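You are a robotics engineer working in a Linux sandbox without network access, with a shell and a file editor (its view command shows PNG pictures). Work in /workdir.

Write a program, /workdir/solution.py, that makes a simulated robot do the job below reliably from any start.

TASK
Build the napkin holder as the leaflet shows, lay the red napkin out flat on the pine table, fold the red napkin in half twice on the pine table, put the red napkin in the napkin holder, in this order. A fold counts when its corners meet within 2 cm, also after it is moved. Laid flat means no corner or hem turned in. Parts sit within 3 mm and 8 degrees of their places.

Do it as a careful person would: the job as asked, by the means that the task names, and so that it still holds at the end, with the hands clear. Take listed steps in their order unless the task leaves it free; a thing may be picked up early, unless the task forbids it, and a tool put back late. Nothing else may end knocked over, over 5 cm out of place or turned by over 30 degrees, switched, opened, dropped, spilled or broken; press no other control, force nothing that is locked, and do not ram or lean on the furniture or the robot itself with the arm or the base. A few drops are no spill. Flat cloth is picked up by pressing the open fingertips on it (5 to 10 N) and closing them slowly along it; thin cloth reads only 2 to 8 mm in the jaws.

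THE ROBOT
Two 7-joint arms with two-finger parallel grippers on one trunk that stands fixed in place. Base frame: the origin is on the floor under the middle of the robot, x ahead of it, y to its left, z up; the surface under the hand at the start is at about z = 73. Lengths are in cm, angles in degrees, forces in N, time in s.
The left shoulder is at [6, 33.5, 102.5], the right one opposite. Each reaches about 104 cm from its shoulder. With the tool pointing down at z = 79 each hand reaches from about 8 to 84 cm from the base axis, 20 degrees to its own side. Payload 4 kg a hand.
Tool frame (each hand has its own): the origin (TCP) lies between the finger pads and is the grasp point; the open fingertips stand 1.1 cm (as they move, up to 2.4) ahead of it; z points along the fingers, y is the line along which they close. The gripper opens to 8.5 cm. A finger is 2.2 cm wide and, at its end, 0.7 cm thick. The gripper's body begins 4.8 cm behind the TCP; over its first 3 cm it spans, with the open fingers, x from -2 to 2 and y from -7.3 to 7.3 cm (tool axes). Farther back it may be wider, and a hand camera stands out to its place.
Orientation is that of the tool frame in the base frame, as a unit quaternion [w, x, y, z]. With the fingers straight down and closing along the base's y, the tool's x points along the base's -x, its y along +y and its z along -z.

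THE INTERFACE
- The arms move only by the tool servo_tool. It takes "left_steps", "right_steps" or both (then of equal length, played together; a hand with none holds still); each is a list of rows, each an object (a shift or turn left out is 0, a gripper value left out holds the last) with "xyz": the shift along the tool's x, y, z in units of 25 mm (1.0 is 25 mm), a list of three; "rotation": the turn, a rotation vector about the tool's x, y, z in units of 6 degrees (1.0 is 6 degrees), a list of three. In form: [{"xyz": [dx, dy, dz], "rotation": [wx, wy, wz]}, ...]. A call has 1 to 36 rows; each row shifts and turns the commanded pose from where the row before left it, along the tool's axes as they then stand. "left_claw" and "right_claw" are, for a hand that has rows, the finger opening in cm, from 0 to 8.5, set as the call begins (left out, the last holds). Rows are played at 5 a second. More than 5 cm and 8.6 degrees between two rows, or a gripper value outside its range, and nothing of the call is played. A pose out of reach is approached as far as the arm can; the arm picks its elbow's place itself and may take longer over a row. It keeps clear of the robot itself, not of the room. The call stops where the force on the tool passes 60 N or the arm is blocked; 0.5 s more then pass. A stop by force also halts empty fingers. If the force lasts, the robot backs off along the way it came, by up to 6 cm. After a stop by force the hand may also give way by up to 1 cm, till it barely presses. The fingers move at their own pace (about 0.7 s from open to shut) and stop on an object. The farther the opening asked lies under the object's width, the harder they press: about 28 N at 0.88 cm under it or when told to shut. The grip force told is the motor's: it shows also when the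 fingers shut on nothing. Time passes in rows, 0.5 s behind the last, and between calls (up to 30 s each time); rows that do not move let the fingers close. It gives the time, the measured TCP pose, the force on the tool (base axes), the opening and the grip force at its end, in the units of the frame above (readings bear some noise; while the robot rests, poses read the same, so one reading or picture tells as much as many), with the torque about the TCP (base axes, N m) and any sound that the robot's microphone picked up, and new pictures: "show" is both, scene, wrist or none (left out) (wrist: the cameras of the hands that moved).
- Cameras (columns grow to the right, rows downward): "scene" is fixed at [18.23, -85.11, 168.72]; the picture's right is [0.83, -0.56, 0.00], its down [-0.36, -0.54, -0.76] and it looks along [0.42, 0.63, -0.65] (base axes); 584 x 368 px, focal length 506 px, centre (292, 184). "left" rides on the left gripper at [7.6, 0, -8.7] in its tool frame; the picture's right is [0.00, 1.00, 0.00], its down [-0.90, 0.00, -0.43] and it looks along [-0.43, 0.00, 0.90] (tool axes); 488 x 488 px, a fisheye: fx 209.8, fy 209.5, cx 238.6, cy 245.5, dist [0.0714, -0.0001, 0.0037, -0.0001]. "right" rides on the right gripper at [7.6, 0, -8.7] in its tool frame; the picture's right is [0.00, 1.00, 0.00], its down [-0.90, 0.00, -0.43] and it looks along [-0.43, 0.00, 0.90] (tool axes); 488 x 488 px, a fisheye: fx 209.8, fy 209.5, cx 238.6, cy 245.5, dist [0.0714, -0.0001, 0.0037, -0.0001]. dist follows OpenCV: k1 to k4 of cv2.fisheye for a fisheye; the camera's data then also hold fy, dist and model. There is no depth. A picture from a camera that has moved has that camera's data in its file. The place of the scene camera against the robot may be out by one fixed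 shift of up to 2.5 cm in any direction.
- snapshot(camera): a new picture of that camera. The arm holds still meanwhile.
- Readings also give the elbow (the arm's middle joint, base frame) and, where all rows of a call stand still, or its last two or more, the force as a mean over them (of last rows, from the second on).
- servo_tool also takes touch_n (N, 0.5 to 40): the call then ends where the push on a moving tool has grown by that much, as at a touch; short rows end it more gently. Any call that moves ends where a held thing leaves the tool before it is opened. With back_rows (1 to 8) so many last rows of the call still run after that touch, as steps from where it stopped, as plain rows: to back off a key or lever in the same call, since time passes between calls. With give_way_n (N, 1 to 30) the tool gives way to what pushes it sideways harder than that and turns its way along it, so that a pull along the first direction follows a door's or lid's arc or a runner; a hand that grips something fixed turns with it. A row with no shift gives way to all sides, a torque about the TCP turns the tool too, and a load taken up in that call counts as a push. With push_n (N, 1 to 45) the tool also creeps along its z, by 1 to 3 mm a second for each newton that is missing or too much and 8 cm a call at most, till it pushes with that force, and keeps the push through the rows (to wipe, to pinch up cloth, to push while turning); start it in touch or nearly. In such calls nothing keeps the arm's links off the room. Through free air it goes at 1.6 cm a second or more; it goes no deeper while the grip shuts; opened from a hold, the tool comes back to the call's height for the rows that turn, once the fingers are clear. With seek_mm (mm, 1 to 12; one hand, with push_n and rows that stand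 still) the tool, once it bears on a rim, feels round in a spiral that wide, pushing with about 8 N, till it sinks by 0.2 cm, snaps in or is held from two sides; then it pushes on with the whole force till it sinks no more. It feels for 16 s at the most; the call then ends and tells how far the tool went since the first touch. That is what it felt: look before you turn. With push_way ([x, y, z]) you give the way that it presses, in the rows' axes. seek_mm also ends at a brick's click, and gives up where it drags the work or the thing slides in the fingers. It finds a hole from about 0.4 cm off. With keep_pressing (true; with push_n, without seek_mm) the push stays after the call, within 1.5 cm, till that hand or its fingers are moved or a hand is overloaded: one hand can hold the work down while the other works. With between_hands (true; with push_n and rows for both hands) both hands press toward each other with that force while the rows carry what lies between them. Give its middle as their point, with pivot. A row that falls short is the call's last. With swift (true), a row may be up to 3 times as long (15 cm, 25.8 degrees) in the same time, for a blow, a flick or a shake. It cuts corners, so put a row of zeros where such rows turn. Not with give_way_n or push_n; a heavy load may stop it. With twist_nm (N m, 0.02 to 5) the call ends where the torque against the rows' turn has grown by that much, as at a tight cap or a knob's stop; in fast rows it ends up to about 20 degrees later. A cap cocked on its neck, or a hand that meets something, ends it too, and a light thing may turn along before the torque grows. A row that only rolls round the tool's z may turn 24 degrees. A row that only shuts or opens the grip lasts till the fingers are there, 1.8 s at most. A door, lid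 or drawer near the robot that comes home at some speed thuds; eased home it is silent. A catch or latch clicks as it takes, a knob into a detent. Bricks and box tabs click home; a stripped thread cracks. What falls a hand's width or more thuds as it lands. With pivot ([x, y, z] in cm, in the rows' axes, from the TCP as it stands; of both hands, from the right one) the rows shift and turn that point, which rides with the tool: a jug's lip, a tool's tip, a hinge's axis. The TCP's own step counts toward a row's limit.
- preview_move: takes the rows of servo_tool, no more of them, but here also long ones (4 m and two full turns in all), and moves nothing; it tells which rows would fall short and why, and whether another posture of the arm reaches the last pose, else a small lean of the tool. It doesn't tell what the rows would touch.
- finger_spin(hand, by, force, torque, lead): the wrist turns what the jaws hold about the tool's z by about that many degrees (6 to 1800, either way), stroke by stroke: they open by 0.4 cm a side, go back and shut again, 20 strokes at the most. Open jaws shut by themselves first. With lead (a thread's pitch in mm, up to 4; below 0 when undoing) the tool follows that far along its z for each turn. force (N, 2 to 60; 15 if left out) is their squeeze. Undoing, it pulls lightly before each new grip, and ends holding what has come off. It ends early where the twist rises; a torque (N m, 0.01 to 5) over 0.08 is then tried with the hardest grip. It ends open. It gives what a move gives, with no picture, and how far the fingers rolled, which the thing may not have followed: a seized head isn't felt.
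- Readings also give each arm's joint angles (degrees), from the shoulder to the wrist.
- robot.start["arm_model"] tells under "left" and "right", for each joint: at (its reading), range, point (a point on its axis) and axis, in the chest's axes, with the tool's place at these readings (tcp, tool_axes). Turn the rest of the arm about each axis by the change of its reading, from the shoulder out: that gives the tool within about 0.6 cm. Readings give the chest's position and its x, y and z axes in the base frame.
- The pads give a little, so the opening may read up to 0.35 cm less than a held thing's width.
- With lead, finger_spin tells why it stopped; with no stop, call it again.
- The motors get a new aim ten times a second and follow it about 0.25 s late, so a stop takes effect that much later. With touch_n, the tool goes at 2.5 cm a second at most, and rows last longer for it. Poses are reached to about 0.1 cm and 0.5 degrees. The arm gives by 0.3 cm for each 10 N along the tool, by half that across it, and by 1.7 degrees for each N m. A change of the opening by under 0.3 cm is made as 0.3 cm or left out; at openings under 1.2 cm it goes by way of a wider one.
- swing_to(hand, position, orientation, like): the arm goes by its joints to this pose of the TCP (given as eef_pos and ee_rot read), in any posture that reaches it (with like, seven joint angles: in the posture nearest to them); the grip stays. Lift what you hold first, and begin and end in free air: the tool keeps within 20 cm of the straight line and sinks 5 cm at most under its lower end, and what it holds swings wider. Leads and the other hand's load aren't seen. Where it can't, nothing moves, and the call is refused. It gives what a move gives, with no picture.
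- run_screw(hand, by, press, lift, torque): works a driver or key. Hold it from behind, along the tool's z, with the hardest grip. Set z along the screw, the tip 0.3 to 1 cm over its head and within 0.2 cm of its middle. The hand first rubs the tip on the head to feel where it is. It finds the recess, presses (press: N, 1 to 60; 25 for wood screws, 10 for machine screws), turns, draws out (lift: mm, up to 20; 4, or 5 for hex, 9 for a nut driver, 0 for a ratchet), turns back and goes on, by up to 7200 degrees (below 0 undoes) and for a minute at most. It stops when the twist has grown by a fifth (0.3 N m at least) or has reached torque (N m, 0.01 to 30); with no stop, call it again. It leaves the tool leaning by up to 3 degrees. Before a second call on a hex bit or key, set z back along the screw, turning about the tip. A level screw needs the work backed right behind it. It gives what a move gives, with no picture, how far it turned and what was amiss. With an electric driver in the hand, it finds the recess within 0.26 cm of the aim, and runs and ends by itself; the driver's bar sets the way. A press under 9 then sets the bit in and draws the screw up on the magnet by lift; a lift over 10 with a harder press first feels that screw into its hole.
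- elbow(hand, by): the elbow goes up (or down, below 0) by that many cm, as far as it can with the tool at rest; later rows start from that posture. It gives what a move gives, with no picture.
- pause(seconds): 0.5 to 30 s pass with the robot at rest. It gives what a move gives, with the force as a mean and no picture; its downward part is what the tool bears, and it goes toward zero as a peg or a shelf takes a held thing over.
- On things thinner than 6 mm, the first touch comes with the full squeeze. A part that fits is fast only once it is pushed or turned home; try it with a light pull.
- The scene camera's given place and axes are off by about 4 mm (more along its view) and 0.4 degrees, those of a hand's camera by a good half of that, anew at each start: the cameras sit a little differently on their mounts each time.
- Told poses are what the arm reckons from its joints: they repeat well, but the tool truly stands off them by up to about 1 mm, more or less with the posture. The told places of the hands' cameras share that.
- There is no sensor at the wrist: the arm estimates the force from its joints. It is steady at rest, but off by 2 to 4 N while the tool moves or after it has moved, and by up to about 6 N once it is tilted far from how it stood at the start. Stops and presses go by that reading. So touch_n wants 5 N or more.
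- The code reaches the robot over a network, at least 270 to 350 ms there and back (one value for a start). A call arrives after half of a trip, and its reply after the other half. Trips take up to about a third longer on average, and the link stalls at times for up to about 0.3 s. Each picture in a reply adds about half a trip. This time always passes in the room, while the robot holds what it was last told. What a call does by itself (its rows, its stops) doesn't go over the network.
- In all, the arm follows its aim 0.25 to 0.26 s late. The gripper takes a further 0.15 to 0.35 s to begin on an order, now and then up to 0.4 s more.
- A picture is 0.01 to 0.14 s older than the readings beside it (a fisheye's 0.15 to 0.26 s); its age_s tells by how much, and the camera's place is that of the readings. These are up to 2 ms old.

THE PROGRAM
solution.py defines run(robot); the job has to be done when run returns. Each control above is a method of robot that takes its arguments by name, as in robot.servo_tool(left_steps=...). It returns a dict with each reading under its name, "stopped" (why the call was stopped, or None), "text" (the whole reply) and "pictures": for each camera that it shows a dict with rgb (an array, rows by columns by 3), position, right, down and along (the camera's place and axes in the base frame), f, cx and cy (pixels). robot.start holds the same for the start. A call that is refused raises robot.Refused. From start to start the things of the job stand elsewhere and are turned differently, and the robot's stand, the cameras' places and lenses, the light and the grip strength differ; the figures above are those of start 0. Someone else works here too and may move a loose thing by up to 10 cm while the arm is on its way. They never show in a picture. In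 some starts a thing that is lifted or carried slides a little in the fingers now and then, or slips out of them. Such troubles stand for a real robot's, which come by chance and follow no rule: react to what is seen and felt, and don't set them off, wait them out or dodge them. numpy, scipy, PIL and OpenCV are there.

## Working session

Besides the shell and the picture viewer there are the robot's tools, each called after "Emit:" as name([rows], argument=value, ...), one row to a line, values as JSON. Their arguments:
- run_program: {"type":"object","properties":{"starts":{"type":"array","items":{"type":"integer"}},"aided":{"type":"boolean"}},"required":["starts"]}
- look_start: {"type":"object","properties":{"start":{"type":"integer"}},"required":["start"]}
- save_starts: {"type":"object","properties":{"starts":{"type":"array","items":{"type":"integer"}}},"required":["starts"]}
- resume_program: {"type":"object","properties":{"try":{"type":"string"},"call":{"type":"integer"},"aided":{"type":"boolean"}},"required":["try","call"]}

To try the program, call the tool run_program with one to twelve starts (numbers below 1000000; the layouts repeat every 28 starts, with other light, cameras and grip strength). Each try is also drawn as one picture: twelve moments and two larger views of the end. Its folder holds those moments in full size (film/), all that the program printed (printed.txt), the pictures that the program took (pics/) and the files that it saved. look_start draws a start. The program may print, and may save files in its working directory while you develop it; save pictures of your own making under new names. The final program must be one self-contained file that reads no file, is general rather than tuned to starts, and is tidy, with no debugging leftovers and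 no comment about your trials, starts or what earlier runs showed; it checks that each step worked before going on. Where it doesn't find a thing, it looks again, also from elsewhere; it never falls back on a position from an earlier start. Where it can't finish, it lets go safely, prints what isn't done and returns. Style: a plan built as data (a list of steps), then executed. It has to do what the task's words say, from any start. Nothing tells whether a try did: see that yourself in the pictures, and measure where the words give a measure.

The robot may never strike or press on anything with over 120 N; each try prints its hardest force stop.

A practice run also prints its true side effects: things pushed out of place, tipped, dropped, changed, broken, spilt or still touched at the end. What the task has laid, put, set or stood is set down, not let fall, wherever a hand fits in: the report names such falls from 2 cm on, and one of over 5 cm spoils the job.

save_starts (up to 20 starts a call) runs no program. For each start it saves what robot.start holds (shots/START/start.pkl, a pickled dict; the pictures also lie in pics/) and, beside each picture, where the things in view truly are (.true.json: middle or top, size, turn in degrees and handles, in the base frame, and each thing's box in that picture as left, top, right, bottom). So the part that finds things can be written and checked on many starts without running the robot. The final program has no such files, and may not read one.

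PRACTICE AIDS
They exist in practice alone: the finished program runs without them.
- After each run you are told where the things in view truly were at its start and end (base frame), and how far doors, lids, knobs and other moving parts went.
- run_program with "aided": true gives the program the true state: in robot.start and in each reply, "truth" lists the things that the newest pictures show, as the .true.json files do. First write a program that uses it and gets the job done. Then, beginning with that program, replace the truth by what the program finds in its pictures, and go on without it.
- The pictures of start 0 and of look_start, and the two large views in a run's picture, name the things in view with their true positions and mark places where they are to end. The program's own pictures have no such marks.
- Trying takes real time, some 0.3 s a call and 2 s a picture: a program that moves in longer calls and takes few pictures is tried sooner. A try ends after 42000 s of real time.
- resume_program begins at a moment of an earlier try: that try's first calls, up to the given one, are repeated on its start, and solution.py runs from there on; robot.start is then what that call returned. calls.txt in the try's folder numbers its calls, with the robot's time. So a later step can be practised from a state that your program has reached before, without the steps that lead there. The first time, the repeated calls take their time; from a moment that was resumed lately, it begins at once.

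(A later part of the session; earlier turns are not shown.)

```bash
cd /workdir; ls; ls src dev; wc -l src/*.py; cat solution.py; cat src/h_napkin.py src/i_cloth.py
```

```text
__pycache__
dev
montage.py
pics
runs
shots
solution.py
src
start0
tab.py
v
dev:
__pycache__
cl.py
dv.py
inhand.py
lg.sh
mounts.pkl
off.py
rows.sh
scn.sh
show.py
sol_build.py
t_col.py
t_h2.py
t_held.py
t_holder.py
t_n0.py
t_n1.py
t_n2.py
t_parts.py
t_w.py
t_w2.py
tops.sh
xl.py

src:
a_base.py
b_rig.py
c_view.py
d_holder.py
e_parts.py
f_grips.py
g_build.py
h_napkin.py
i_cloth.py
  146 src/a_base.py
  130 src/b_rig.py
  138 src/c_view.py
  107 src/d_holder.py
  218 src/e_parts.py
   90 src/f_grips.py
  393 src/g_build.py
  115 src/h_napkin.py
  242 src/i_cloth.py
 1579 total
exec(open('/workdir/dev/off.py').read())
def run(robot):
    global SPY
    SPY=spy=Spy(robot); rig=Rig(spy); b=dev_builder(rig,spy)
    rig.follow({'left':[PARK['left']],'right':[([50,-15,99],attitude(15,15,15))]})
    s=Spreader(rig,b)
    sp=s.look(s.spot(8,34))
    for k in range(4):
        s.spread_once(sp); sp=s.look()


# ---------------------------------------------------------------- seeing the napkin

CLOTH_Z = TABLE_Z + 0.15
CHECK = 3.9
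SIDE = 8 * CHECK


def across(v):
    """The level vector a quarter turn to the left."""
    return np.array([-v[1], v[0]])


@dataclass(eq=False)
class Corner:
    """A pointed place of the napkin's outline; `sides` lead away from it, the cloth to the left of the first."""
    tip: np.ndarray
    sides: np.ndarray
    gap: float = 0.0
    plain: float = 0.0

    def point(self, a, b):
        return self.tip + a * self.sides[0] + b * self.sides[1]


class Spread:
    """The napkin as seen from above, on the table's level."""

    def __init__(self, views, middle, z=CLOTH_Z):
        self.grid = Grid(middle, 40, 0.125)
        points = self.grid.points(z)
        nearness = np.array([(view.sample(view.clear, points) > 0.9) / np.linalg.norm(points - view.origin, axis=-1)
                             for view in views])
        self.seen = nearness.max(0) > 0
        self.redness = np.choose(nearness.argmax(0), [view.sample(view.redness, points) for view in views]) * self.seen
        full = np.median(np.r_[self.redness[self.redness > 0.4], 1.0])
        red = cv2.morphologyEx(np.uint8(self.redness > 0.3 * full), cv2.MORPH_OPEN, disc(1))
        outlines = cv2.findContours(cv2.morphologyEx(red, cv2.MORPH_CLOSE, disc(6)), cv2.RETR_EXTERNAL,
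                                    cv2.CHAIN_APPROX_NONE)[0]
        outline = max(outlines, key=cv2.contourArea, default=np.zeros((1, 1, 2), np.int32))
        self.cloth = cv2.drawContours(np.zeros(self.grid.shape, np.float32), [outline], 0, 1, -1)
        self.area = self.cloth.sum() * self.grid.cell ** 2
        self.outline = self.evenly(self.grid.xy(outline[:, 0, ::-1]))
        ground = cv2.morphologyEx(self.redness, cv2.MORPH_CLOSE, disc(5))
        self.lines = np.clip((ground - self.redness) / np.maximum(0.5 * ground, 0.2), 0, 1) * self.cloth

    @staticmethod
    def evenly(points):
        """A closed line, smoothed, as points a millimetre apart that run anticlockwise."""
        points = ndimage.gaussian_filter1d(points, 1.5, axis=0, mode="wrap")
        if cv2.contourArea(np.float32(points), oriented=True) < 0:
            points = points[::-1]
        run = np.r_[0, np.cumsum(np.linalg.norm(np.diff(points, axis=0), axis=1))]
        return np.column_stack([np.interp(np.arange(0, run[-1] + 0.05, 0.1), run, values) for values in points.T])

    def value(self, image, xy):
        return ndimage.map_coordinates(image, np.moveaxis(self.grid.cells(xy), -1, 0), order=1, output=float)

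    @property
    def middle(self):
        return self.grid.xy(np.argwhere(self.cloth).mean(0))

    @property
    def in_full_view(self):
        rim = self.outline[:, None] + np.array([toward(angle)[:2] for angle in range(0, 360, 90)])
        return self.area > 60 and self.value(self.seen, rim).min() > 0.5

    @cached_property
    def points(self):
        """All pointed places of the outline, those most like a flat corner of the napkin first."""
        ahead, behind = (np.roll(self.outline, -shift, 0) - self.outline for shift in (25, -25))
        angle = np.degrees(np.arctan2(ahead[:, 0] * behind[:, 1] - ahead[:, 1] * behind[:, 0], np.sum(ahead * behind, 1)))
        angle = ndimage.gaussian_filter1d(angle % 360, 2, mode="wrap")
        peaks = np.flatnonzero((angle == ndimage.minimum_filter1d(angle, 41, mode="wrap")) & (angle < 135))
        return sorted(map(self.corner_at, peaks), key=lambda corner: -corner.plain)

    def corner_at(self, index):
        runs = [self.outline.take(index + way * np.arange(7, 36), 0, mode="wrap") for way in (1, -1)]
        sides = np.array([unit(run[-10:].mean(0) - run[:10].mean(0)) for run in runs])
        along = np.linalg.lstsq(sides.T * (1, -1), runs[1].mean(0) - runs[0].mean(0), rcond=None)[0]
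        tip = runs[0].mean(0) + along[0] * sides[0]
        if norm(tip - self.outline[index]) > 1.5:
            return Corner(self.outline[index], sides, 1.5)
        corner = Corner(tip, sides, np.linalg.norm(self.outline - tip, axis=1).min())
        corner.plain = self.plainness(corner)
        return corner

    def plainness(self, corner):
        """From 0 to 1, how much a corner looks like one whole check that lies flat, with bare table round it."""
        steps = np.arange(-1.0, 5.6, 0.1)
        a, b = np.meshgrid(steps, steps, indexing="ij")
        xy = corner.point(a[..., None], b[..., None])
        lines, cloth, seen = (self.value(image, xy) for image in (self.lines, self.cloth, self.seen))
        score = np.exp(-(corner.sides[0] @ corner.sides[1] / 0.4) ** 2 - (corner.gap / 1.0) ** 2) * seen.mean() ** 4
        for image in (lines, lines.T):
            ridge = ndimage.maximum_filter1d(image[:, (steps > 0.7) & (steps < 5.2)], 4, axis=0).mean(1)
            score *= np.max(np.minimum(ridge / 0.8, 1) * np.exp(-((steps - CHECK + 0.1) / 0.9) ** 4))
        inner = (np.minimum(a, b) > 0.6) & (np.maximum(a, b) < 2.8)
        outer = (np.minimum(a, b) < -0.5) & (np.maximum(a, b) < 4)
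        return float(score * np.exp(-5 * lines[inner].mean()) * (1 - cloth[outer].mean()))

    def hems(self):
        """Places along the outline, as straight `Corner`s, scored by how much they look like a flat hem."""
        along, inward = np.meshgrid(np.arange(-2.5, 2.6, 0.1), np.arange(0.6, 4.8, 0.1), indexing="ij")
        for index in range(0, len(self.outline), 15):
            run = self.outline.take(index + np.arange(-20, 21), 0, mode="wrap")
            way = unit(run[-1] - run[0])
            hem = Corner(run[20], np.array([way, across(way)]))
            lines = self.value(self.lines, hem.point(along[..., None], inward[..., None]))
            rung = ndimage.maximum_filter1d(lines[:, :24], 4, axis=0).mean(1).max()
            rail = ndimage.maximum_filter1d(lines[:, 26:], 4, axis=1).mean(0).max()
            bend = np.abs((run - run.mean(0)) @ across(way)).max()
            hem.plain = rung * rail * np.exp(-5 * max(lines[:, :24].mean() - 0.15, 0) - (bend / 0.5) ** 2)
            yield hem


# ---------------------------------------------------------------- handling cloth

PINCH = 3.5
WORK_MIDDLE = (-21.0, 37.0)
NEAR_ROW, FAR_ROW = -36.0, -4.0


@dataclass(eq=False)
class Hold:
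    """A place to pinch: the line along which the fingers close there, and the way in which the cloth leads off."""
    point: np.ndarray
    closing: np.ndarray
    inward: np.ndarray
    worth: float = 0.0
    corner: bool = False


def touching(xy, R, opening, z=TABLE_Z):
    """The TCP's place at which the lowest edge of the fingertips touches a level at this point."""
    low = fingertip(opening) * R[:, 2] - 1.1 * np.clip(R[2, 0] / 0.15, -1, 1) * R[:, 0]
    tips = block((-1.1, 1.1), (-opening / 2 - 0.7, opening / 2 + 0.7), [fingertip(opening)]) @ R.T
    return at(np.asarray(xy)[:2] - low[:2], z - tips[:, 2].min())


def gripper_points(p, R, opening):
    boxes = [block(*(np.linspace(low, high, 4) for low, high in box.T)) for box in gripper_boxes(opening)]
    points = np.concatenate(boxes)
    return np.r_[points, points * (1, -1, 1)] @ R.T + p


def downward(R):
    return (-UP @ R).tolist()


class Hands:
    """Pinching, pressing and dragging cloth on the table beside the holder."""

    def __init__(self, rig, builder):
        self.rig, self.builder = rig, builder

    @property
    def table(self):
        return self.builder.frame

    def spot(self, u, v):
        return self.table.point(u, v)[:2]

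    def way(self, angle):
        return toward(self.table.yaw + angle)[:2]

    def stands(self, hand, xy, closing, opening=PINCH, z=TABLE_Z):
        """(cost, place, attitude) for either way round to set both fingertips down at a point, where in reach."""
        obstacles, found = self.builder.obstacles(), []
        obstacles = obstacles[np.linalg.norm(obstacles[:, :2] - xy, axis=1) < 32]
        for yaw in heading(closing) + np.array([-90, 90]):
            for lean in sorted(range(-25, 46, 5), key=abs):
                R = attitude(yaw, lean, yaw)
                p = touching(xy, R, opening, z)
                room = gripper_gaps((obstacles - p) @ R, gripper_boxes(opening)).min(initial=9)
                if room > 0.6 and all(reachable(hand, p + lift * UP, R, WRIST_REACH - 0.7) for lift in (0, 3)):
                    found.append(((lean / 25) ** 2 + (wrap(yaw - bearing(hand, p)) / 90) ** 2, p, R))
                    break
        return sorted(found, key=lambda stand: stand[0])

    @staticmethod
    def apart(left, right, opening=PINCH):
        """Whether the hands keep clear of each other at these poses, with the arms uncrossed."""
        gap = gripper_gaps((gripper_points(*left, opening) - right[0]) @ right[1], gripper_boxes(opening)).min()
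        order = wrap(bearing("right", wrist_of(*left)) - bearing("right", wrist_of(*right)))
        beyond = norm((wrist_of(*left) - SHOULDER["right"])[:2]) - norm((wrist_of(*right) - SHOULDER["right"])[:2])
        return gap > 2.5 and (order > 5 or beyond > 15 and order > -14)

    def press(self, hand, p, R, opening, force):
        """Sets the fingertips down where `touching` has put them, and presses."""
        self.rig.follow({hand: self.rig.over(hand, p + 4 * UP, R, 86.0)}, claws={hand: opening})
        self.rig.move(hand, p + 0.7 * UP, R, step=1.5)
        self.rig.stay([hand], 5, push_n=force, push_way=downward(R))

    def drag(self, hand, by, force=6.0, step=1.0):
        self.rig.shift(hand, at(by, 0), step=step, push_n=force, push_way=downward(self.rig.pose(hand)[1]))

    def pinch(self, hand, p, R, opening=PINCH):
        self.press(hand, p, R, opening, 7.0)
        self.rig.stay([hand], 4, claw=0, push_n=7.0, push_way=downward(R))
        self.rig.shift(hand, 1.0 * UP, step=1)
        return self.has_cloth(hand)

    def has_cloth(self, hand):
        return self.rig.opening(hand) > 0.07

    def rise(self, hands, by=8.0):
        poses = {hand: self.rig.pose(hand) for hand in hands}
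        self.rig.follow({hand: [(p + 2 * UP, R), (drawn_in(hand, p + by * UP, R), R)] for hand, (p, R) in poses.items()},
                        step=2.5)

    def release(self, hands, opening=PINCH, smooth=True):
        """Opens the fingers, on the table if the pinch is to be smoothed out, and lifts them off."""
        for hand in hands if smooth else ():
            way = downward(self.rig.pose(hand)[1])
            self.rig.stay([hand], 4, push_n=5.0, push_way=way)
            self.rig.stay([hand], 4, claw=opening, push_n=5.0, push_way=way)
        if not smooth:
            self.rig.stay(hands, 4, claw=opening)
        self.rise(hands)

    def look(self, around=None, z=CLOTH_Z):
        """The napkin, seen whole by the left hand's camera, with the right hand out of the way."""
        rig = self.rig
        aside = drawn_in("right", self.table.point(-24, -4, 98), attitude(15, 10, 15))
        if norm(rig.place("right") - aside) > 2:
            rig.travel("right", aside, attitude(15, 10, 15), height=92)
        spots = [self.spot(*place) for place in (WORK_MIDDLE, (8, 34), (-20, 10), (20, 40))]
        spots = ([] if around is None else [around]) + spots
        for _ in range(7):
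            middle = spots.pop(0)
            view = rig.look_down("left", at(middle + self.way(0) * 1.0, 111), self.table.yaw, lean=20, claw=WIDE)
            spread = Spread([view], middle, z)
            dbg_look(spread, view)
            if spread.in_full_view and norm(spread.middle - middle) < 12:
                return spread
            spots = [spread.middle] + spots if spread.area > 30 else spots + [middle]
        raise Trouble("the napkin isn't to be seen")


class Spreader(Hands):
    """Opens the crumpled napkin by lifting it at two places and laying it down taut."""

    def holds(self, spread, fine):
        found = []
        for corner in spread.points:
            inward = unit(corner.sides.sum(0))
            for k in (0, 1):
                inset = ((2.3, 1.5), (1.5, 2.3))[k] if fine else ((3.2, 2.4), (2.4, 3.2))[k]
                point = corner.point(*inset) if corner.plain > 0.1 else corner.tip + 3 * inward
                found.append(Hold(point, corner.sides[k], inward, 0.2 + 2 * corner.plain, corner.plain > 0.25))
        for hem in [] if fine else spread.hems():
            found.append(Hold(hem.point(0, 2.0), hem.sides[0], hem.sides[1], 0.8 * hem.plain))
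        return [hold for hold in found if all(spread.value(spread.cloth, hold.point[None] + side * 1.5 * hold.closing) > 0.5
                                              for side in (-1, 1))]

    def pairs(self, spread, fine):
        """Pairs of holds for the left and the right hand, the most promising first."""
        def promise(pair):
            span = pair[0].point - pair[1].point
            offsets = (spread.outline - pair[1].point) @ across(unit(span))
            overhang = min(offsets.max(), -offsets.min())
            square = sum(abs(hold.closing @ unit(span)) for hold in pair)
            return (pair[0].worth + pair[1].worth + min(norm(span), 24) / 12 - max(norm(span) - 28.5, 0) / 2
                    - overhang / 12 + square * (1.0 if fine else 0.1))

        pairs = [pair for pair in itertools.permutations(self.holds(spread, fine), 2)
                 if norm(pair[0].point - pair[1].point) > 12 and unit(pair[0].point - pair[1].point) @ self.way(70) > -0.2]
        return sorted(((promise(pair), pair) for pair in pairs), key=lambda item: -item[0])

    def plan_pair(self, spread, pair):
        """For each hand its pose at the hold and its yaw when the napkin is laid; and the way in which it trails."""
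        span = unit(pair[0].point - pair[1].point)
        side = np.sign((spread.middle - pair[1].point) @ -across(span))
        trail, options = side * self.way(0), []
        for hand, hold, toward_other in zip(HANDS, pair, (self.way(-90), self.way(90))):
            spin = wrap(heading(trail + hold.corner * toward_other) - heading(hold.inward))
            middle = bearing(hand, self.spot(*WORK_MIDDLE) - 13 * toward_other)
            options.append([])
            for cost, p, R in self.stands(hand, hold.point, hold.closing):
                yaw = split_attitude(R)[0]
                roll = wrap(yaw - middle) + spin
                options[-1].append((cost + (roll / 90) ** 2, (p, R), middle + np.clip(roll, -125, 125)))
        plans = [(left[0] + right[0], dict(zip(HANDS, (left[1:], right[1:]))))
                 for left, right in itertools.product(*options) if self.apart(left[1], right[1])]
        return (min(plans, key=lambda plan: plan[0])[1], side) if plans else None

    def fetch(self, spread):
        """Slides the napkin to where both hands reach it."""
        by = self.spot(*WORK_MIDDLE) - spread.middle
        inner = spread.grid.xy(np.argwhere(cv2.erode(spread.cloth, disc(22)))[::25])
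        corners = [corner.point(3.5, 3.5) for corner in spread.points if corner.plain > 0.4]
        ahead = [point for point in corners if unit(point - spread.middle) @ unit(by) > 0.3]
        for point in ahead + sorted(inner, key=lambda point: 2 * abs((point - spread.middle) @ across(by)) - point @ by):
            for _, p, R in self.stands("left", point, across(toward(bearing("left", point))), 0.0):
                if reachable("left", p + at(by, 0), R):
                    self.press("left", p, R, 0.0, 6.0)
                    self.drag("left", by, step=1.8)
                    self.rise(["left"])
                    return
        raise Trouble("the napkin is out of reach")

    def line(self, u, z, width, yaws):
        """Poses for both hands across the table, their fingertips `width` apart."""
        poses = {}
        for hand, side in zip(HANDS, (1, -1)):
            xy = self.spot(u, WORK_MIDDLE[1] + side * width / 2)
            for lean in range(0, 64, 2):
                R = attitude(yaws[hand], lean, bearing(hand, xy))
                poses[hand] = (at(xy, z) - fingertip(0) * R[:, 2], R)
                if stretch(hand, *poses[hand]) < WRIST_REACH - 2:
                    break
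        return poses

    def span(self):
        left, right = (p + fingertip(0) * R[:, 2] for p, R in map(self.rig.pose, HANDS))
        return norm(left - right)

    def go(self, *stages, **options):
        return self.rig.follow({hand: [stage[hand] for stage in stages] for hand in HANDS}, **options)

    def lay_from(self, plan, side):
        """Pinches the napkin with both hands, lifts it, pulls it taut and lays it down."""
        rig, yaws = self.rig, {hand: yaw for hand, (_, yaw) in plan.items()}
        if not all(self.pinch(hand, *plan[hand][0]) for hand in HANDS):
            self.release(HANDS, smooth=False)
            return
        width, first, last = self.span() - 1.0, *((7.0, NEAR_ROW + 1.5) if side > 0 else (-42.0, FAR_ROW))
        self.rise(HANDS, 10)
        self.go(self.line(WORK_MIDDLE[0], 108, max(width, 16), yaws), step=2.5)
        self.go(self.line(WORK_MIDDLE[0], 108, 44, yaws), step=0.5, touch_n=6)
        width = self.span() - 1.2
        dbg('taut at', round(width, 1), [rig.opening(hand) for hand in HANDS])
        self.go(self.line(WORK_MIDDLE[0], 108, width, yaws), self.line(first, 108, width, yaws), step=2.5)
        rig.stay(HANDS, 4)
        ends = self.line(last, TABLE_Z + 0.6, width, yaws)
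        smooth = {hand: [(p + 0.5 * UP, R) for _, p, R in self.stands(hand, self.spot(last, WORK_MIDDLE[1] + way * width / 2), toward(yaws[hand] + 90))
                         if abs(wrap(split_attitude(R)[0] - yaws[hand])) < 5] for hand, way in zip(HANDS, (1, -1))}
        ends.update({hand: poses[0] for hand, poses in smooth.items() if poses})
        self.go(*(self.line(first + (last - first) * share, z, width, yaws)
                  for share, z in ((0.1, 103), (0.45, 90), (0.85, 76.5))), ends, step=2.0)
        for hand in HANDS:
            self.release([hand], smooth=bool(smooth[hand]))

    def spread_once(self, spread):
        fine = spread.area > 0.7 * SIDE ** 2
        pairs = self.pairs(spread, fine)
        far = norm(spread.middle - self.spot(*WORK_MIDDLE)) > 10
        for promise, pair in pairs[:60]:
            if far and promise < pairs[0][0] - 0.2:
                break
            if plan := self.plan_pair(spread, pair):
                dbg('pair', round(promise, 2), round(pairs[0][0], 2), [(np.round(h.point, 1).tolist(), round(h.worth, 2)) for h in pair], plan[1], fine)
                dbg_pair(pair)
                return self.lay_from(*plan)
        self.fetch(spread)
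```

```bash
cd /workdir; cat src/a_base.py src/b_rig.py src/c_view.py; cat dev/dv.py dev/off.py dev/rows.sh dev/lg.sh
```

```text
"""Builds the napkin holder, lays the red napkin flat, folds it twice and puts it in the holder.

Lengths are in cm and angles in degrees; places are in the robot's base frame.
"""
import copy
import itertools
from dataclasses import dataclass, replace
from functools import cached_property

import cv2
import numpy as np
from scipy import ndimage, optimize
from scipy.spatial.transform import Rotation

TABLE_Z = 73.0
HANDS = ("left", "right")
OTHER = {"left": "right", "right": "left"}
SHOULDER = {"left": np.array([6.0, 33.5, 102.5]), "right": np.array([6.0, -33.5, 102.5])}
UPPER_ARM, FOREARM, WRIST_TO_TCP = 42.1, 31.4, 31.0
WRIST_REACH = 72.3
WIDE = 8.5
UP = np.array([0.0, 0.0, 1.0])
DOWN = np.diag([-1.0, 1.0, -1.0])


class Trouble(Exception):
    """A step can't be finished."""


# ---------------------------------------------------------------- geometry

def unit(v):
    v = np.asarray(v, float)
    return v / max(np.linalg.norm(v), 1e-9)


def norm(v):
    return float(np.linalg.norm(v))


def heading(v):
    return float(np.degrees(np.arctan2(v[1], v[0])))


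def toward(angle):
    """The level unit vector with that heading."""
    return np.array([np.cos(np.radians(angle)), np.sin(np.radians(angle)), 0.0])


def wrap(angle, period=360.0):
    return (angle + period / 2) % period - period / 2


def at(xy, z):
    return np.array([xy[0], xy[1], z], float)


def turn(axis, angle):
    return Rotation.from_rotvec(unit(axis) * np.radians(angle)).as_matrix()


def rotation(vector):
    """The rotation matrix of a rotation vector in degrees."""
    return Rotation.from_rotvec(np.radians(vector)).as_matrix()


def rotation_vector(R):
    return np.degrees(Rotation.from_matrix(R).as_rotvec())


def attitude(yaw, lean=0.0, lean_heading=0.0):
    """Tool axes: fingers down, camera toward `yaw`, then the fingers swung out toward `lean_heading`."""
    return turn(toward(lean_heading - 90), lean) @ turn(UP, yaw + 180) @ DOWN


def split_attitude(R):
    """The yaw and the lean (a level rotation vector) that `attitude` would build R from."""
    axis = np.cross(-UP, R[:, 2])
    lean = unit(axis) * np.degrees(np.arctan2(norm(axis), -R[2, 2]))
    return heading((rotation(-lean) @ R)[:, 0]), lean


def wrist_of(p, R):
    return np.asarray(p) - WRIST_TO_TCP * R[:, 2]


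def stretch(hand, p, R):
    """How far the wrist is from the shoulder at this tool pose."""
    return norm(wrist_of(p, R) - SHOULDER[hand])


def bearing(hand, p):
    return heading(np.asarray(p)[:2] - SHOULDER[hand][:2])


def wrist_bend(hand, p, R):
    """The angle between the forearm and the fingers, with the elbow up."""
    reach = stretch(hand, p, R)
    out = (wrist_of(p, R) - SHOULDER[hand]) / reach
    along = min((reach ** 2 + FOREARM ** 2 - UPPER_ARM ** 2) / (2 * reach), FOREARM)
    forearm = along * out - np.sqrt(max(FOREARM ** 2 - along ** 2, 0)) * unit(UP - out[2] * out)
    return float(np.degrees(np.arccos(np.clip(unit(forearm) @ R[:, 2], -1, 1))))


def reachable(hand, p, R, reach=WRIST_REACH):
    roll = wrap(split_attitude(R)[0] - bearing(hand, wrist_of(p, R)))
    return 30 < stretch(hand, p, R) <= reach and abs(roll) < 150 and wrist_bend(hand, p, R) < 112


def drawn_in(hand, p, R):
    """The point itself or, if the arm is too short for it, the nearest one at its height toward the shoulder."""
    p = np.array(p, float)
    while stretch(hand, p, R) > WRIST_REACH + 0.5 and norm((wrist_of(p, R) - SHOULDER[hand])[:2]) > 1:
        p -= 0.2 * toward(bearing(hand, wrist_of(p, R)))
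    return p


def lean_to_reach(hand, p, yaw, lean_heading, least=0.0, reach=WRIST_REACH - 2):
    """The attitude with the least lean toward that heading with which the hand reaches p, or None."""
    for lean in np.arange(least, 66.0, 1.0):
        R = attitude(yaw, lean, lean_heading)
        if stretch(hand, p, R) <= reach:
            return R
    return None


def fingertip(opening):
    """How far ahead of the TCP the fingertips stand."""
    return float(np.sqrt(5.69 ** 2 - (opening / 2 - 0.54) ** 2) - 3.21)


def gripper_boxes(opening):
    """Fingertip, pad, link, knuckles, body and camera as boxes (low and high corner) on the tool's +y side."""
    inner, tip = opening / 2, fingertip(opening)
    return np.array([[(-1.1, inner, tip - 3.9), (1.1, inner + 0.8, tip)],
                     [(-1.1, inner, tip - 3.9), (1.1, inner + 1.3, tip - 2.0)],
                     [(-1.4, inner, tip - 7.0), (1.4, inner + 2.7, tip - 3.9)],
                     [(-2.0, -7.3, -7.8), (2.0, 7.3, -4.5)],
                     [(-4.5, -4.5, -32.0), (4.5, 4.5, -7.8)],
                     [(3.0, -3.0, -14.0), (10.0, 3.0, -7.0)]])


def gripper_gaps(points, boxes):
    """The distance of points (in the tool's axes) from the gripper; negative inside it."""
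    points = np.stack([points[..., 0], np.abs(points[..., 1]), points[..., 2]], -1)[..., None, :]
    return np.maximum(boxes[:, 0] - points, points - boxes[:, 1]).max(-1).min(-1)


# ---------------------------------------------------------------- the arms

class Rig:
    """Absolute moves and pictures on top of the robot's relative rows."""

    def __init__(self, robot):
        self.robot = robot
        self.reading = robot.start
        self.mounts = {hand: np.zeros(6) for hand in HANDS}
        self.cameras = {}
        for hand in HANDS:
            (p, R), (origin, axes) = self.pose(hand), told_pose(robot.start["pictures"][hand])
            self.cameras[hand] = (origin - p) @ R, R.T @ axes

    def call(self, control, **arguments):
        reply = getattr(self.robot, control)(**arguments)
        if "left_eef_pos" in reply:
            self.reading = reply
        return reply

    def pose(self, hand):
        w, x, y, z = self.reading[hand + "_ee_rot"]
        return np.array(self.reading[hand + "_eef_pos"], float), Rotation.from_quat([x, y, z, w]).as_matrix()

    def place(self, hand):
        return self.pose(hand)[0]

    def opening(self, hand):
        return self.reading[hand + "_width"]

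    def force(self, hand):
        return np.array(self.reading[hand + "_contact_force"], float)

    def joints(self, hand):
        return np.array(self.reading[hand + "_joint angles"], float)

    def _wound_yaw(self, hand):
        """The present yaw, with the whole turns that keep the last joint's stop out of any yaw change."""
        p, R = self.pose(hand)
        roll = self.joints(hand)[6] * (-1 if hand == "left" else 1)
        guess = bearing(hand, wrist_of(p, R)) + roll
        return guess + wrap(split_attitude(R)[0] - guess)

    def paths(self, ways, step, swivel):
        """Row-by-row poses through each hand's waypoints; the hands pass their waypoints together."""
        keys = {}
        for hand, way in ways.items():
            p, R = self.pose(hand)
            keys[hand] = [np.r_[p, self._wound_yaw(hand), split_attitude(R)[1]]]
            for p, goal in way:
                R = R if goal is None else goal
                yaw, lean = split_attitude(R)
                last, middle = keys[hand][-1][3], bearing(hand, wrist_of(p, R))
                near = abs(wrap(yaw - last)) < 40
                keys[hand].append(np.r_[p, last + wrap(yaw - last) if near else middle + wrap(yaw - middle), lean])
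        poses = {hand: [self.pose(hand)] for hand in ways}
        for k in range(len(next(iter(ways.values())))):
            legs = {hand: keys[hand][k + 1] - keys[hand][k] for hand in ways}
            count = int(max(max(norm(d[:3]) / step, (abs(d[3]) + norm(d[4:])) / swivel) for d in legs.values())) + 1
            for hand, i in itertools.product(ways, range(1, count + 1)):
                key = keys[hand][k] + legs[hand] * i / count
                poses[hand].append((key[:3], rotation(key[4:]) @ attitude(key[3])))
        return poses

    @staticmethod
    def rows(poses):
        return [{"xyz": (R0.T @ (p1 - p0) / 2.5).tolist(), "rotation": (rotation_vector(R0.T @ R1) / 6).tolist()}
                for (p0, R0), (p1, R1) in zip(poses, poses[1:])]

    def follow(self, ways, step=4.0, swivel=8.0, claws=None, **options):
        """Moves the hands through their waypoints (place, attitude or None); tells why it stopped, if it did."""
        poses = self.paths(ways, step, swivel)
        rows = {hand: self.rows(poses[hand]) for hand in ways}
        claws = {hand + "_claw": float(width) for hand, width in (claws or {}).items()}
        for first in range(0, len(next(iter(rows.values()))), 36):
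            steps = {hand + "_steps": part[first:first + 36] for hand, part in rows.items()}
            stopped = self.call("servo_tool", **steps, **claws, **options)["stopped"]
            if stopped:
                return stopped
        if not any(self.off(hand, poses[hand][-1]) for hand in ways) or "push_n" in options:
            return None
        return "fell short"

    def off(self, hand, pose):
        p, R = self.pose(hand)
        return norm(p - pose[0]) > 1.0 or norm(rotation_vector(R.T @ pose[1])) > 4

    def can_follow(self, hand, way):
        rows = self.rows(self.paths({hand: way}, 25, 40)[hand])
        return "would fall short" not in self.call("preview_move", **{hand + "_steps": rows})["text"]

    def move(self, hand, p, R=None, claw=None, **options):
        return self.follow({hand: [(np.asarray(p, float), R)]}, claws=None if claw is None else {hand: claw}, **options)

    def shift(self, hand, by, **options):
        return self.move(hand, self.place(hand) + by, **options)

    def stay(self, hands, count=1, claw=None, **options):
        """Rows that stand still, for the fingers to move or the tool to press."""
        for hand in hands:
            options[hand + "_steps"] = [{"xyz": [0, 0, 0]}] * count
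            if claw is not None:
                options[hand + "_claw"] = float(claw)
        return self.call("servo_tool", **options)["stopped"]

    def over(self, hand, p, R, height):
        """Waypoints that go up, across with the TCP at `height` at least, and down to a pose."""
        here, now = self.pose(hand)
        way = [(drawn_in(hand, at(here, height), now), now)] if here[2] < height - 1 else []
        way += [(drawn_in(hand, at(p, height), R), R)] if p[2] < height - 1 else []
        return way + [(drawn_in(hand, p, R), R)]

    def travel(self, hand, p, R, height=88.0, claw=None):
        return self.follow({hand: self.over(hand, p, R, height)}, claws=None if claw is None else {hand: claw})

    def view(self, hand):
        """A picture from the hand's camera, taken at rest."""
        picture = self.call("snapshot", camera=hand)["pictures"][hand]
        origin, axes = told_pose(picture)
        R = axes @ self.cameras[hand][1].T
        return View(picture, (origin - R @ self.cameras[hand][0], R), self.opening(hand), self.mounts[hand])

    def look_down(self, hand, camera, yaw=None, lean=15.0, claw=None):
        """Takes a picture with the camera at this place, or as near to it as the arm goes."""
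        out = bearing(hand, camera)
        R = attitude(out if yaw is None else yaw, lean, out)
        self.travel(hand, camera - R @ self.cameras[hand][0], R, claw=claw)
        return self.view(hand)


# ---------------------------------------------------------------- pictures

def disc(radius):
    return cv2.getStructuringElement(cv2.MORPH_ELLIPSE, (2 * radius + 1,) * 2)


def told_pose(picture):
    left, _, right = np.linalg.svd(np.column_stack([picture[key] for key in ("right", "down", "along")]))
    return np.asarray(picture["position"], float), left @ right


class View:
    """A hand camera's picture. `mount` corrects the camera's told place (cm) and axes (degrees)."""

    def __init__(self, picture, tool, opening, mount):
        self.picture, self.tool, self.opening = picture, tool, opening
        self.rgb = np.asarray(picture["rgb"], np.float32)
        self.focal = np.array([picture["f"], picture["fy"]])
        self.centre = np.array([picture["cx"], picture["cy"]])
        self.distortion = np.asarray(picture["dist"], float)
        self.set_mount(mount)

    @cached_property
    def shade(self):
        return np.log(self.rgb.mean(-1) + 20)

    @cached_property
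    def clear(self):
        """1 where the picture shows the room, 0 where it shows the gripper or the lens's dark rim."""
        p, R = self.tool
        pixels = np.stack(np.indices(self.rgb.shape[:2])[::-1], -1)[::2, ::2]
        origin, rays = (self.origin - p) @ R, self.rays(pixels) @ R
        clear = np.linalg.norm(pixels - self.centre, axis=-1) < 1.15 * self.focal[0]
        for x in (1.4, 0.0, -1.1):
            crossings = origin + rays * ((x - origin[0]) / np.minimum(rays[..., :1], -1e-3))
            clear &= gripper_gaps(crossings, gripper_boxes(self.opening)) > 0.3
        return cv2.resize(clear.astype(np.float32), self.rgb.shape[1::-1])

    @cached_property
    def logs(self):
        return np.log(cv2.GaussianBlur(self.rgb, (0, 0), 0.7) + 8).transpose(2, 0, 1)

    @cached_property
    def redness(self):
        """About 1 on the red cloth, about 0 on wood and on white."""
        red, green, blue = np.log(self.rgb + 8).transpose(2, 0, 1)
        return cv2.GaussianBlur(red - 2 * green + blue, (0, 0), 0.6)

    @cached_property
    def any_green(self):
        red, green, blue = self.logs
        tint = green - 0.75 * red - 0.25 * blue - 0.1 * np.maximum(green - 4.4, -0.7)
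        return np.clip((tint - 0.04) / 0.14, 0, 1) * (self.clear > 0.5)

    @cached_property
    def green(self):
        """How green each pixel is, leaving out patches too large to be trees."""
        count, labels, boxes, middles = cv2.connectedComponentsWithStats(np.uint8(self.any_green > 0.3))
        scale = np.linalg.norm(self.on_level(middles, TABLE_Z + 3) - self.origin, axis=1) / self.focal[0]
        cloth = (boxes[:, cv2.CC_STAT_AREA] * scale ** 2 > 45) & (np.arange(count) > 0)
        return self.any_green * (1 - cv2.dilate(np.uint8(cloth[labels]), disc(4)))

    @cached_property
    def true_red(self):
        """The red channel's logarithm, with overexposed wood made as red as the rest of the wood."""
        red, green, blue = self.logs
        seen, yellow = self.clear > 0.5, np.clip((green - blue - 0.04) / 0.05, 0, 1)
        tops = (np.clip((c - max(np.percentile(c[seen], 99.5), 5.4) + 0.055) / 0.03, 0, 1) for c in (red, green))
        full_red, full_green = (cv2.dilate(np.float32(top), disc(1)) * yellow for top in tops)
        wood = seen & (full_red == 0) & (red > 4.6) & (red - blue > 0.2)
        green = green + full_green * np.maximum(blue + np.median(np.r_[(green - blue)[wood], 0.28]) - green, 0)
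        return red + full_red * np.maximum(green + np.median(np.r_[(red - green)[wood], 0.2]) - red, 0)

    @cached_property
    def white(self):
        """How far each pixel stands out, in blue against red, from the wood and the board round it."""
        red, blue, seen = self.true_red, self.logs[2], self.clear > 0.5
        tint = np.float32(blue - red + 0.15 * np.minimum(red, np.percentile(red[seen], 40)))
        usable = (cv2.dilate(self.any_green, disc(1)) < 0.6) & seen
        smooth = cv2.GaussianBlur(tint, (0, 0), 1.5)
        crest = cv2.dilate(np.where(usable, smooth, np.float32(-9)), disc(7))
        ground = np.where(usable, cv2.erode(crest, disc(7)), np.float32(9))
        ground = cv2.dilate(cv2.erode(ground, disc(30)), disc(30))
        return np.clip((tint - ground - 0.03) / np.clip(crest - ground - 0.05, 0.13, 0.18), 0, 1) * usable

    def set_mount(self, mount):
        self.mount = mount
        origin, axes = told_pose(self.picture)
        self.origin, self.axes = origin + axes @ mount[:3], axes @ rotation(mount[3:])

    def project(self, points):
        local = (np.asarray(points, float) - self.origin) @ self.axes
        radius = np.maximum(np.hypot(local[..., 0], local[..., 1]), 1e-9)
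        angle = np.arctan2(radius, local[..., 2])
        bent = angle * np.polyval(np.r_[self.distortion[::-1], 1.0], angle * angle)
        return local[..., :2] * (bent / radius)[..., None] * self.focal + self.centre

    def rays(self, pixels):
        flat = (np.asarray(pixels, float) - self.centre) / self.focal
        bent = np.maximum(np.hypot(flat[..., 0], flat[..., 1]), 1e-9)
        angle = bent
        for _ in range(8):
            angle = bent / np.polyval(np.r_[self.distortion[::-1], 1.0], angle * angle)
        local = np.concatenate([flat * (np.sin(angle) / bent)[..., None], np.cos(angle)[..., None]], -1)
        return local @ self.axes.T

    def on_level(self, pixels, z):
        rays = self.rays(pixels)
        return self.origin + rays * ((z - self.origin[2]) / np.minimum(rays[..., 2], -1e-3))[..., None]

    def sample(self, image, points):
        """The image's values where these points are seen."""
        pixels = self.project(points).astype(np.float32)
        flat = pixels.reshape(-1, 2)
        padded = np.resize(flat, (-(-len(flat) // 1024), 1024, 2))
        values = cv2.remap(image, padded, None, cv2.INTER_LINEAR)
        return values.reshape(-1, *image.shape[2:])[:len(flat)].reshape(pixels.shape[:-1] + image.shape[2:])


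class Grid:
    """Square cells on a level plane; rows run along x, columns along y."""

    def __init__(self, middle, half_size, cell):
        self.cell = cell
        self.corner = np.asarray(middle, float)[:2] - half_size
        self.shape = (int(2 * half_size / cell) + 1,) * 2

    def points(self, z):
        xy = self.xy(np.stack(np.indices(self.shape), -1))
        return np.concatenate([xy, np.full(self.shape + (1,), z)], -1)

    def xy(self, cells):
        return self.corner + np.asarray(cells, float) * self.cell

    def cells(self, xy):
        return (np.asarray(xy, float)[..., :2] - self.corner) / self.cell
# development helpers: loads the sources, logs every call to log.txt
import glob, time, pickle
for _f in sorted(glob.glob('/workdir/src/*.py')): exec(compile(open(_f).read(),_f,'exec'))
class Spy:
    def __init__(s,robot):
        s._r=robot; s.start=robot.start; s.Refused=robot.Refused; s.truth=robot.start.get('truth'); s.n=0; s.t0=time.time(); s.f=open('log.txt','w')
        for c in HANDS:
            if c not in s.start['pictures']: s.start['pictures'][c]=s.snapshot(camera=c)['pictures'][c]
    def say(s,*a): print(*a,file=s.f,flush=True)
    def things(s,name): return [t for t in s.truth or [] if name in t['name']]
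    def nap(s): return s.things('red napkin')[0]
    def corners(s): return np.array(s.nap()['own_corners'])
    def __getattr__(s,name):
        def f(**kw):
            r=getattr(s._r,name)(**kw); s.n+=1
            if r.get('truth'):
                names={t['name'] for t in r['truth']}
                s.truth=r['truth']+[t for t in s.truth or [] if t['name'] not in names]
            hs=[h for h in HANDS if h+'_steps' in kw or kw.get('hand')==h]
            o={k:(len(v) if k.endswith('steps') else np.round(v,2).tolist() if not isinstance(v,(str,bool)) else v) for k,v in kw.items()}
            if 'clock' in r:
                s.say(s.n,name[:5],o,'t',r['clock'],'real',round(time.time()-s.t0),(r['stopped'] or '')[:90],*[f"| {h[0]} {r[h+'_eef_pos']} w {r[h+'_width']} g {r[h+'_grip_force']} F {r[h+'_contact_force']} j {np.round(r[h+'_joint angles']).astype(int).tolist()}" for h in hs],*['## '+l[:200] for l in r['text'].split('\n') if not l.startswith(('clock','left_','right_','chest','left joints allow','right joints allow','stopped in row'))])
            else: s.say(s.n,name,o,r['text'][:200])
            if r['pictures']:
                s.last=r['pictures']
                for c,p in r['pictures'].items():
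                    if c!='scene' and 'left_eef_pos' in r:
                        w,x,y,z=r[c+'_ee_rot']; p['tool']=(np.array(r[c+'_eef_pos']),Rotation.from_quat([x,y,z,w]).as_matrix()); p['opening']=r[c+'_width']
                pickle.dump((r['pictures'],r.get('truth')),open(f'pic_{s.n:03d}.pkl','wb'))
            return r
        return f
def shot(spy,cam='scene',tag=''):
    r=spy.snapshot(camera=cam)
    if spy.things('red napkin'):
        c=spy.corners(); d=lambda a,b:round(norm(c[a]-c[b]),1)
        print(spy.n,tag,c.tolist(),spy.nap()['lies_open'],'top',spy.nap()['top_z'],'sides',d(0,1),d(1,2),d(2,3),d(3,0),'diag',d(0,2),d(1,3))
    return r['pictures'][cam]
SPY=None
def dbg(*a):
    if SPY: SPY.say('   >>',*a)
def top(v,mid,half=24,cell=0.1,z=73.1):
    return np.clip(v.sample(v.rgb,Grid(mid,half,cell).points(z)),0,255).astype(np.uint8)[::-1,::-1,::-1].copy()
def _P(xy): return tuple(int(round(x)) for x in (LAST['n']-LAST['g'].cells(xy))[::-1])
LAST={}
def draw(sp,v,half=24,mid=None,truth=None,tag=''):
    mid=sp.middle if mid is None else mid
    g=Grid(mid,half,0.125); im=top(v,mid,half,0.125); LAST.update(g=g,n=g.shape[0]-1,im=im); P=_P
    for c in sp.points:
        col=(0,255,0) if c.plain>0.4 else (255,200,0)
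        if c.plain>0.08: cv2.putText(im,f'{c.plain:.2f}',P(c.point(-2,-2)),0,0.45,col,1)
    for k,c in enumerate(truth if truth is not None else []): cv2.circle(im,P(c),2,(255,0,0),-1); cv2.putText(im,str(k),P(c),0,0.45,(255,255,255),1)
    cv2.putText(im,f'{tag} {sp.area/SIDE**2:.2f}',(4,16),0,0.55,(255,255,255),2)
    return im
def dbg_look(sp,v):
    if not SPY or sp.area<30: return
    t=SPY.things('red napkin'); c=SPY.corners() if t else None
    im=draw(sp,v,truth=c,tag=f"{SPY.n} {t[0]['lies_open'] if t else ''}"); LAST['f']=f'top_{SPY.n:03d}.png'; cv2.imwrite(LAST['f'],im)
    if t:
        d=lambda a,b:round(norm(c[a]-c[b]),1)
        dbg('look',c.tolist(),t[0]['lies_open'],'top',t[0]['top_z'],'sides',d(0,1),d(1,2),d(2,3),d(3,0),'diag',d(0,2),d(1,3))
def dbg_pair(pair):
    if not SPY: return
    for h in pair: cv2.line(LAST['im'],_P(h.point-1.75*h.closing),_P(h.point+1.75*h.closing),(0,255,255),2)
    cv2.imwrite(LAST['f'],LAST['im'])
def dev_builder(rig,spy,built=False):
    b=Builder(rig); rig.call('snapshot',camera='scene'); h=[t for t in spy.truth if t['name']=='napkin holder' and 'centre' in t][0]
    b.holder=b.frame=Holder(np.array(h['centre'][:2]),h['yaw']+90)
    b.filled=[*SLOTS,*HOLES]
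    return b
# offline helpers
exec(open('/workdir/dev/dv.py').read())
import sys; sys.path.insert(0,'/workdir')
from montage import montage
def load(run,n):
    d=sorted(glob.glob(f'/workdir/runs/*{run}'))[-1]
    return pickle.load(open(f'{d}/pic_{n:03d}.pkl','rb'))
def named(t,name): return [x for x in t if name in x['name'] and 'centre' in x and 'leaflet' not in x['name']]
def bgr(a): return np.clip(a,0,255).astype(np.uint8)[...,::-1].copy()
STARTS=[2,5,6,7,8,13,16,20,22,25,26,27]

CAM=np.array([[0,1,0],[-0.903,0,-0.43],[-0.43,0,0.903]]).T
def mkview(pic,opening=8.5,mount=np.zeros(6)):
    told=np.column_stack([pic[k] for k in ("right","down","along")]); R=told@CAM.T
    return View(pic,pic.get('tool',(np.array(pic['position'])-R@[7.6,0,-8.7],R)),pic.get('opening',opening),mount)
def centre(p): return p.points([0,0,2.1 if p.shape is FENCE else 3.2])
def cmp(p,t):
    ts=named(t,p.shape.name); b=min(ts,key=lambda x:norm(centre(p)-x['centre']))
    dy=wrap(heading(p.axes[:,0])-b['yaw'],180) if p.shape is FENCE else 0
    return f"{np.round(centre(p)-b['centre'],1).tolist()} y{dy:.0f} t{p.tilt:.0f}/{b['tilt']} m{p.match:.2f}"
def overlay(v,parts):
    im=cv2.resize(bgr(v.rgb),None,fx=2,fy=2)
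    for p in parts:
        s=cv2.resize(silhouette(v,p,np.zeros(2,int),np.array([488,488])),None,fx=2,fy=2)
        cs,_=cv2.findContours((s>0.5).astype(np.uint8),cv2.RETR_LIST,cv2.CHAIN_APPROX_NONE); cv2.drawContours(im,cs,-1,(255,0,255),1)
    return im
#!/bin/bash
# rows.sh RUNPREFIX [scale] [max cols] [skip]: one row of top pictures a start
rm -f /workdir/v/a.png; python - "$@" <<'P'
import sys,glob,cv2,numpy as np
sys.path.insert(0,'/workdir'); from montage import montage
pre=sys.argv[1] if sys.argv[1]!='last' else sorted(glob.glob('/workdir/runs/*'))[-1].split('/')[-1][:3]
sc=float(sys.argv[2]) if len(sys.argv)>2 else 1; mx=int(sys.argv[3]) if len(sys.argv)>3 else 8; skip=int(sys.argv[4]) if len(sys.argv)>4 else 0
rows=[]
for run in sorted(glob.glob(f'/workdir/runs/{pre}*')):
    fs=sorted(glob.glob(run+'/top_*.png')); fs=fs[skip:skip+mx] if skip>=0 else fs[-mx:]
    r=[cv2.resize(cv2.imread(f),None,fx=sc,fy=sc,interpolation=cv2.INTER_AREA) for f in fs]
    if r: cv2.putText(r[0],run.split('start')[-1],(4,r[0].shape[0]-6),0,0.6,(0,255,255),2); rows.append(r)
n=max(map(len,rows)); cv2.imwrite('/workdir/v/a.png',montage([im for r in rows for im in r+[np.zeros_like(r[0])]*(n-len(r))],n)); print(pre)
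P
#!/bin/bash
# lg.sh RUN [from] [to]: compact log
d=$(ls -d /workdir/runs/*$1* | tail -1)
sed -e 's/ j \[[^]]*\]//g' -e "s/'//g" -e 's/ real [0-9]*//' -e 's/_steps//g' -e 's/servo //' -e 's/push_way: \[[^]]*\],\? \?//' $d/log.txt | grep -v snapshot | awk -v a=${2:-0} -v b=${3:-9999} '{ if ($1+0>0) n=$1; if (n>=a && n<=b) print }' | cut -c1-${W:-190}
```

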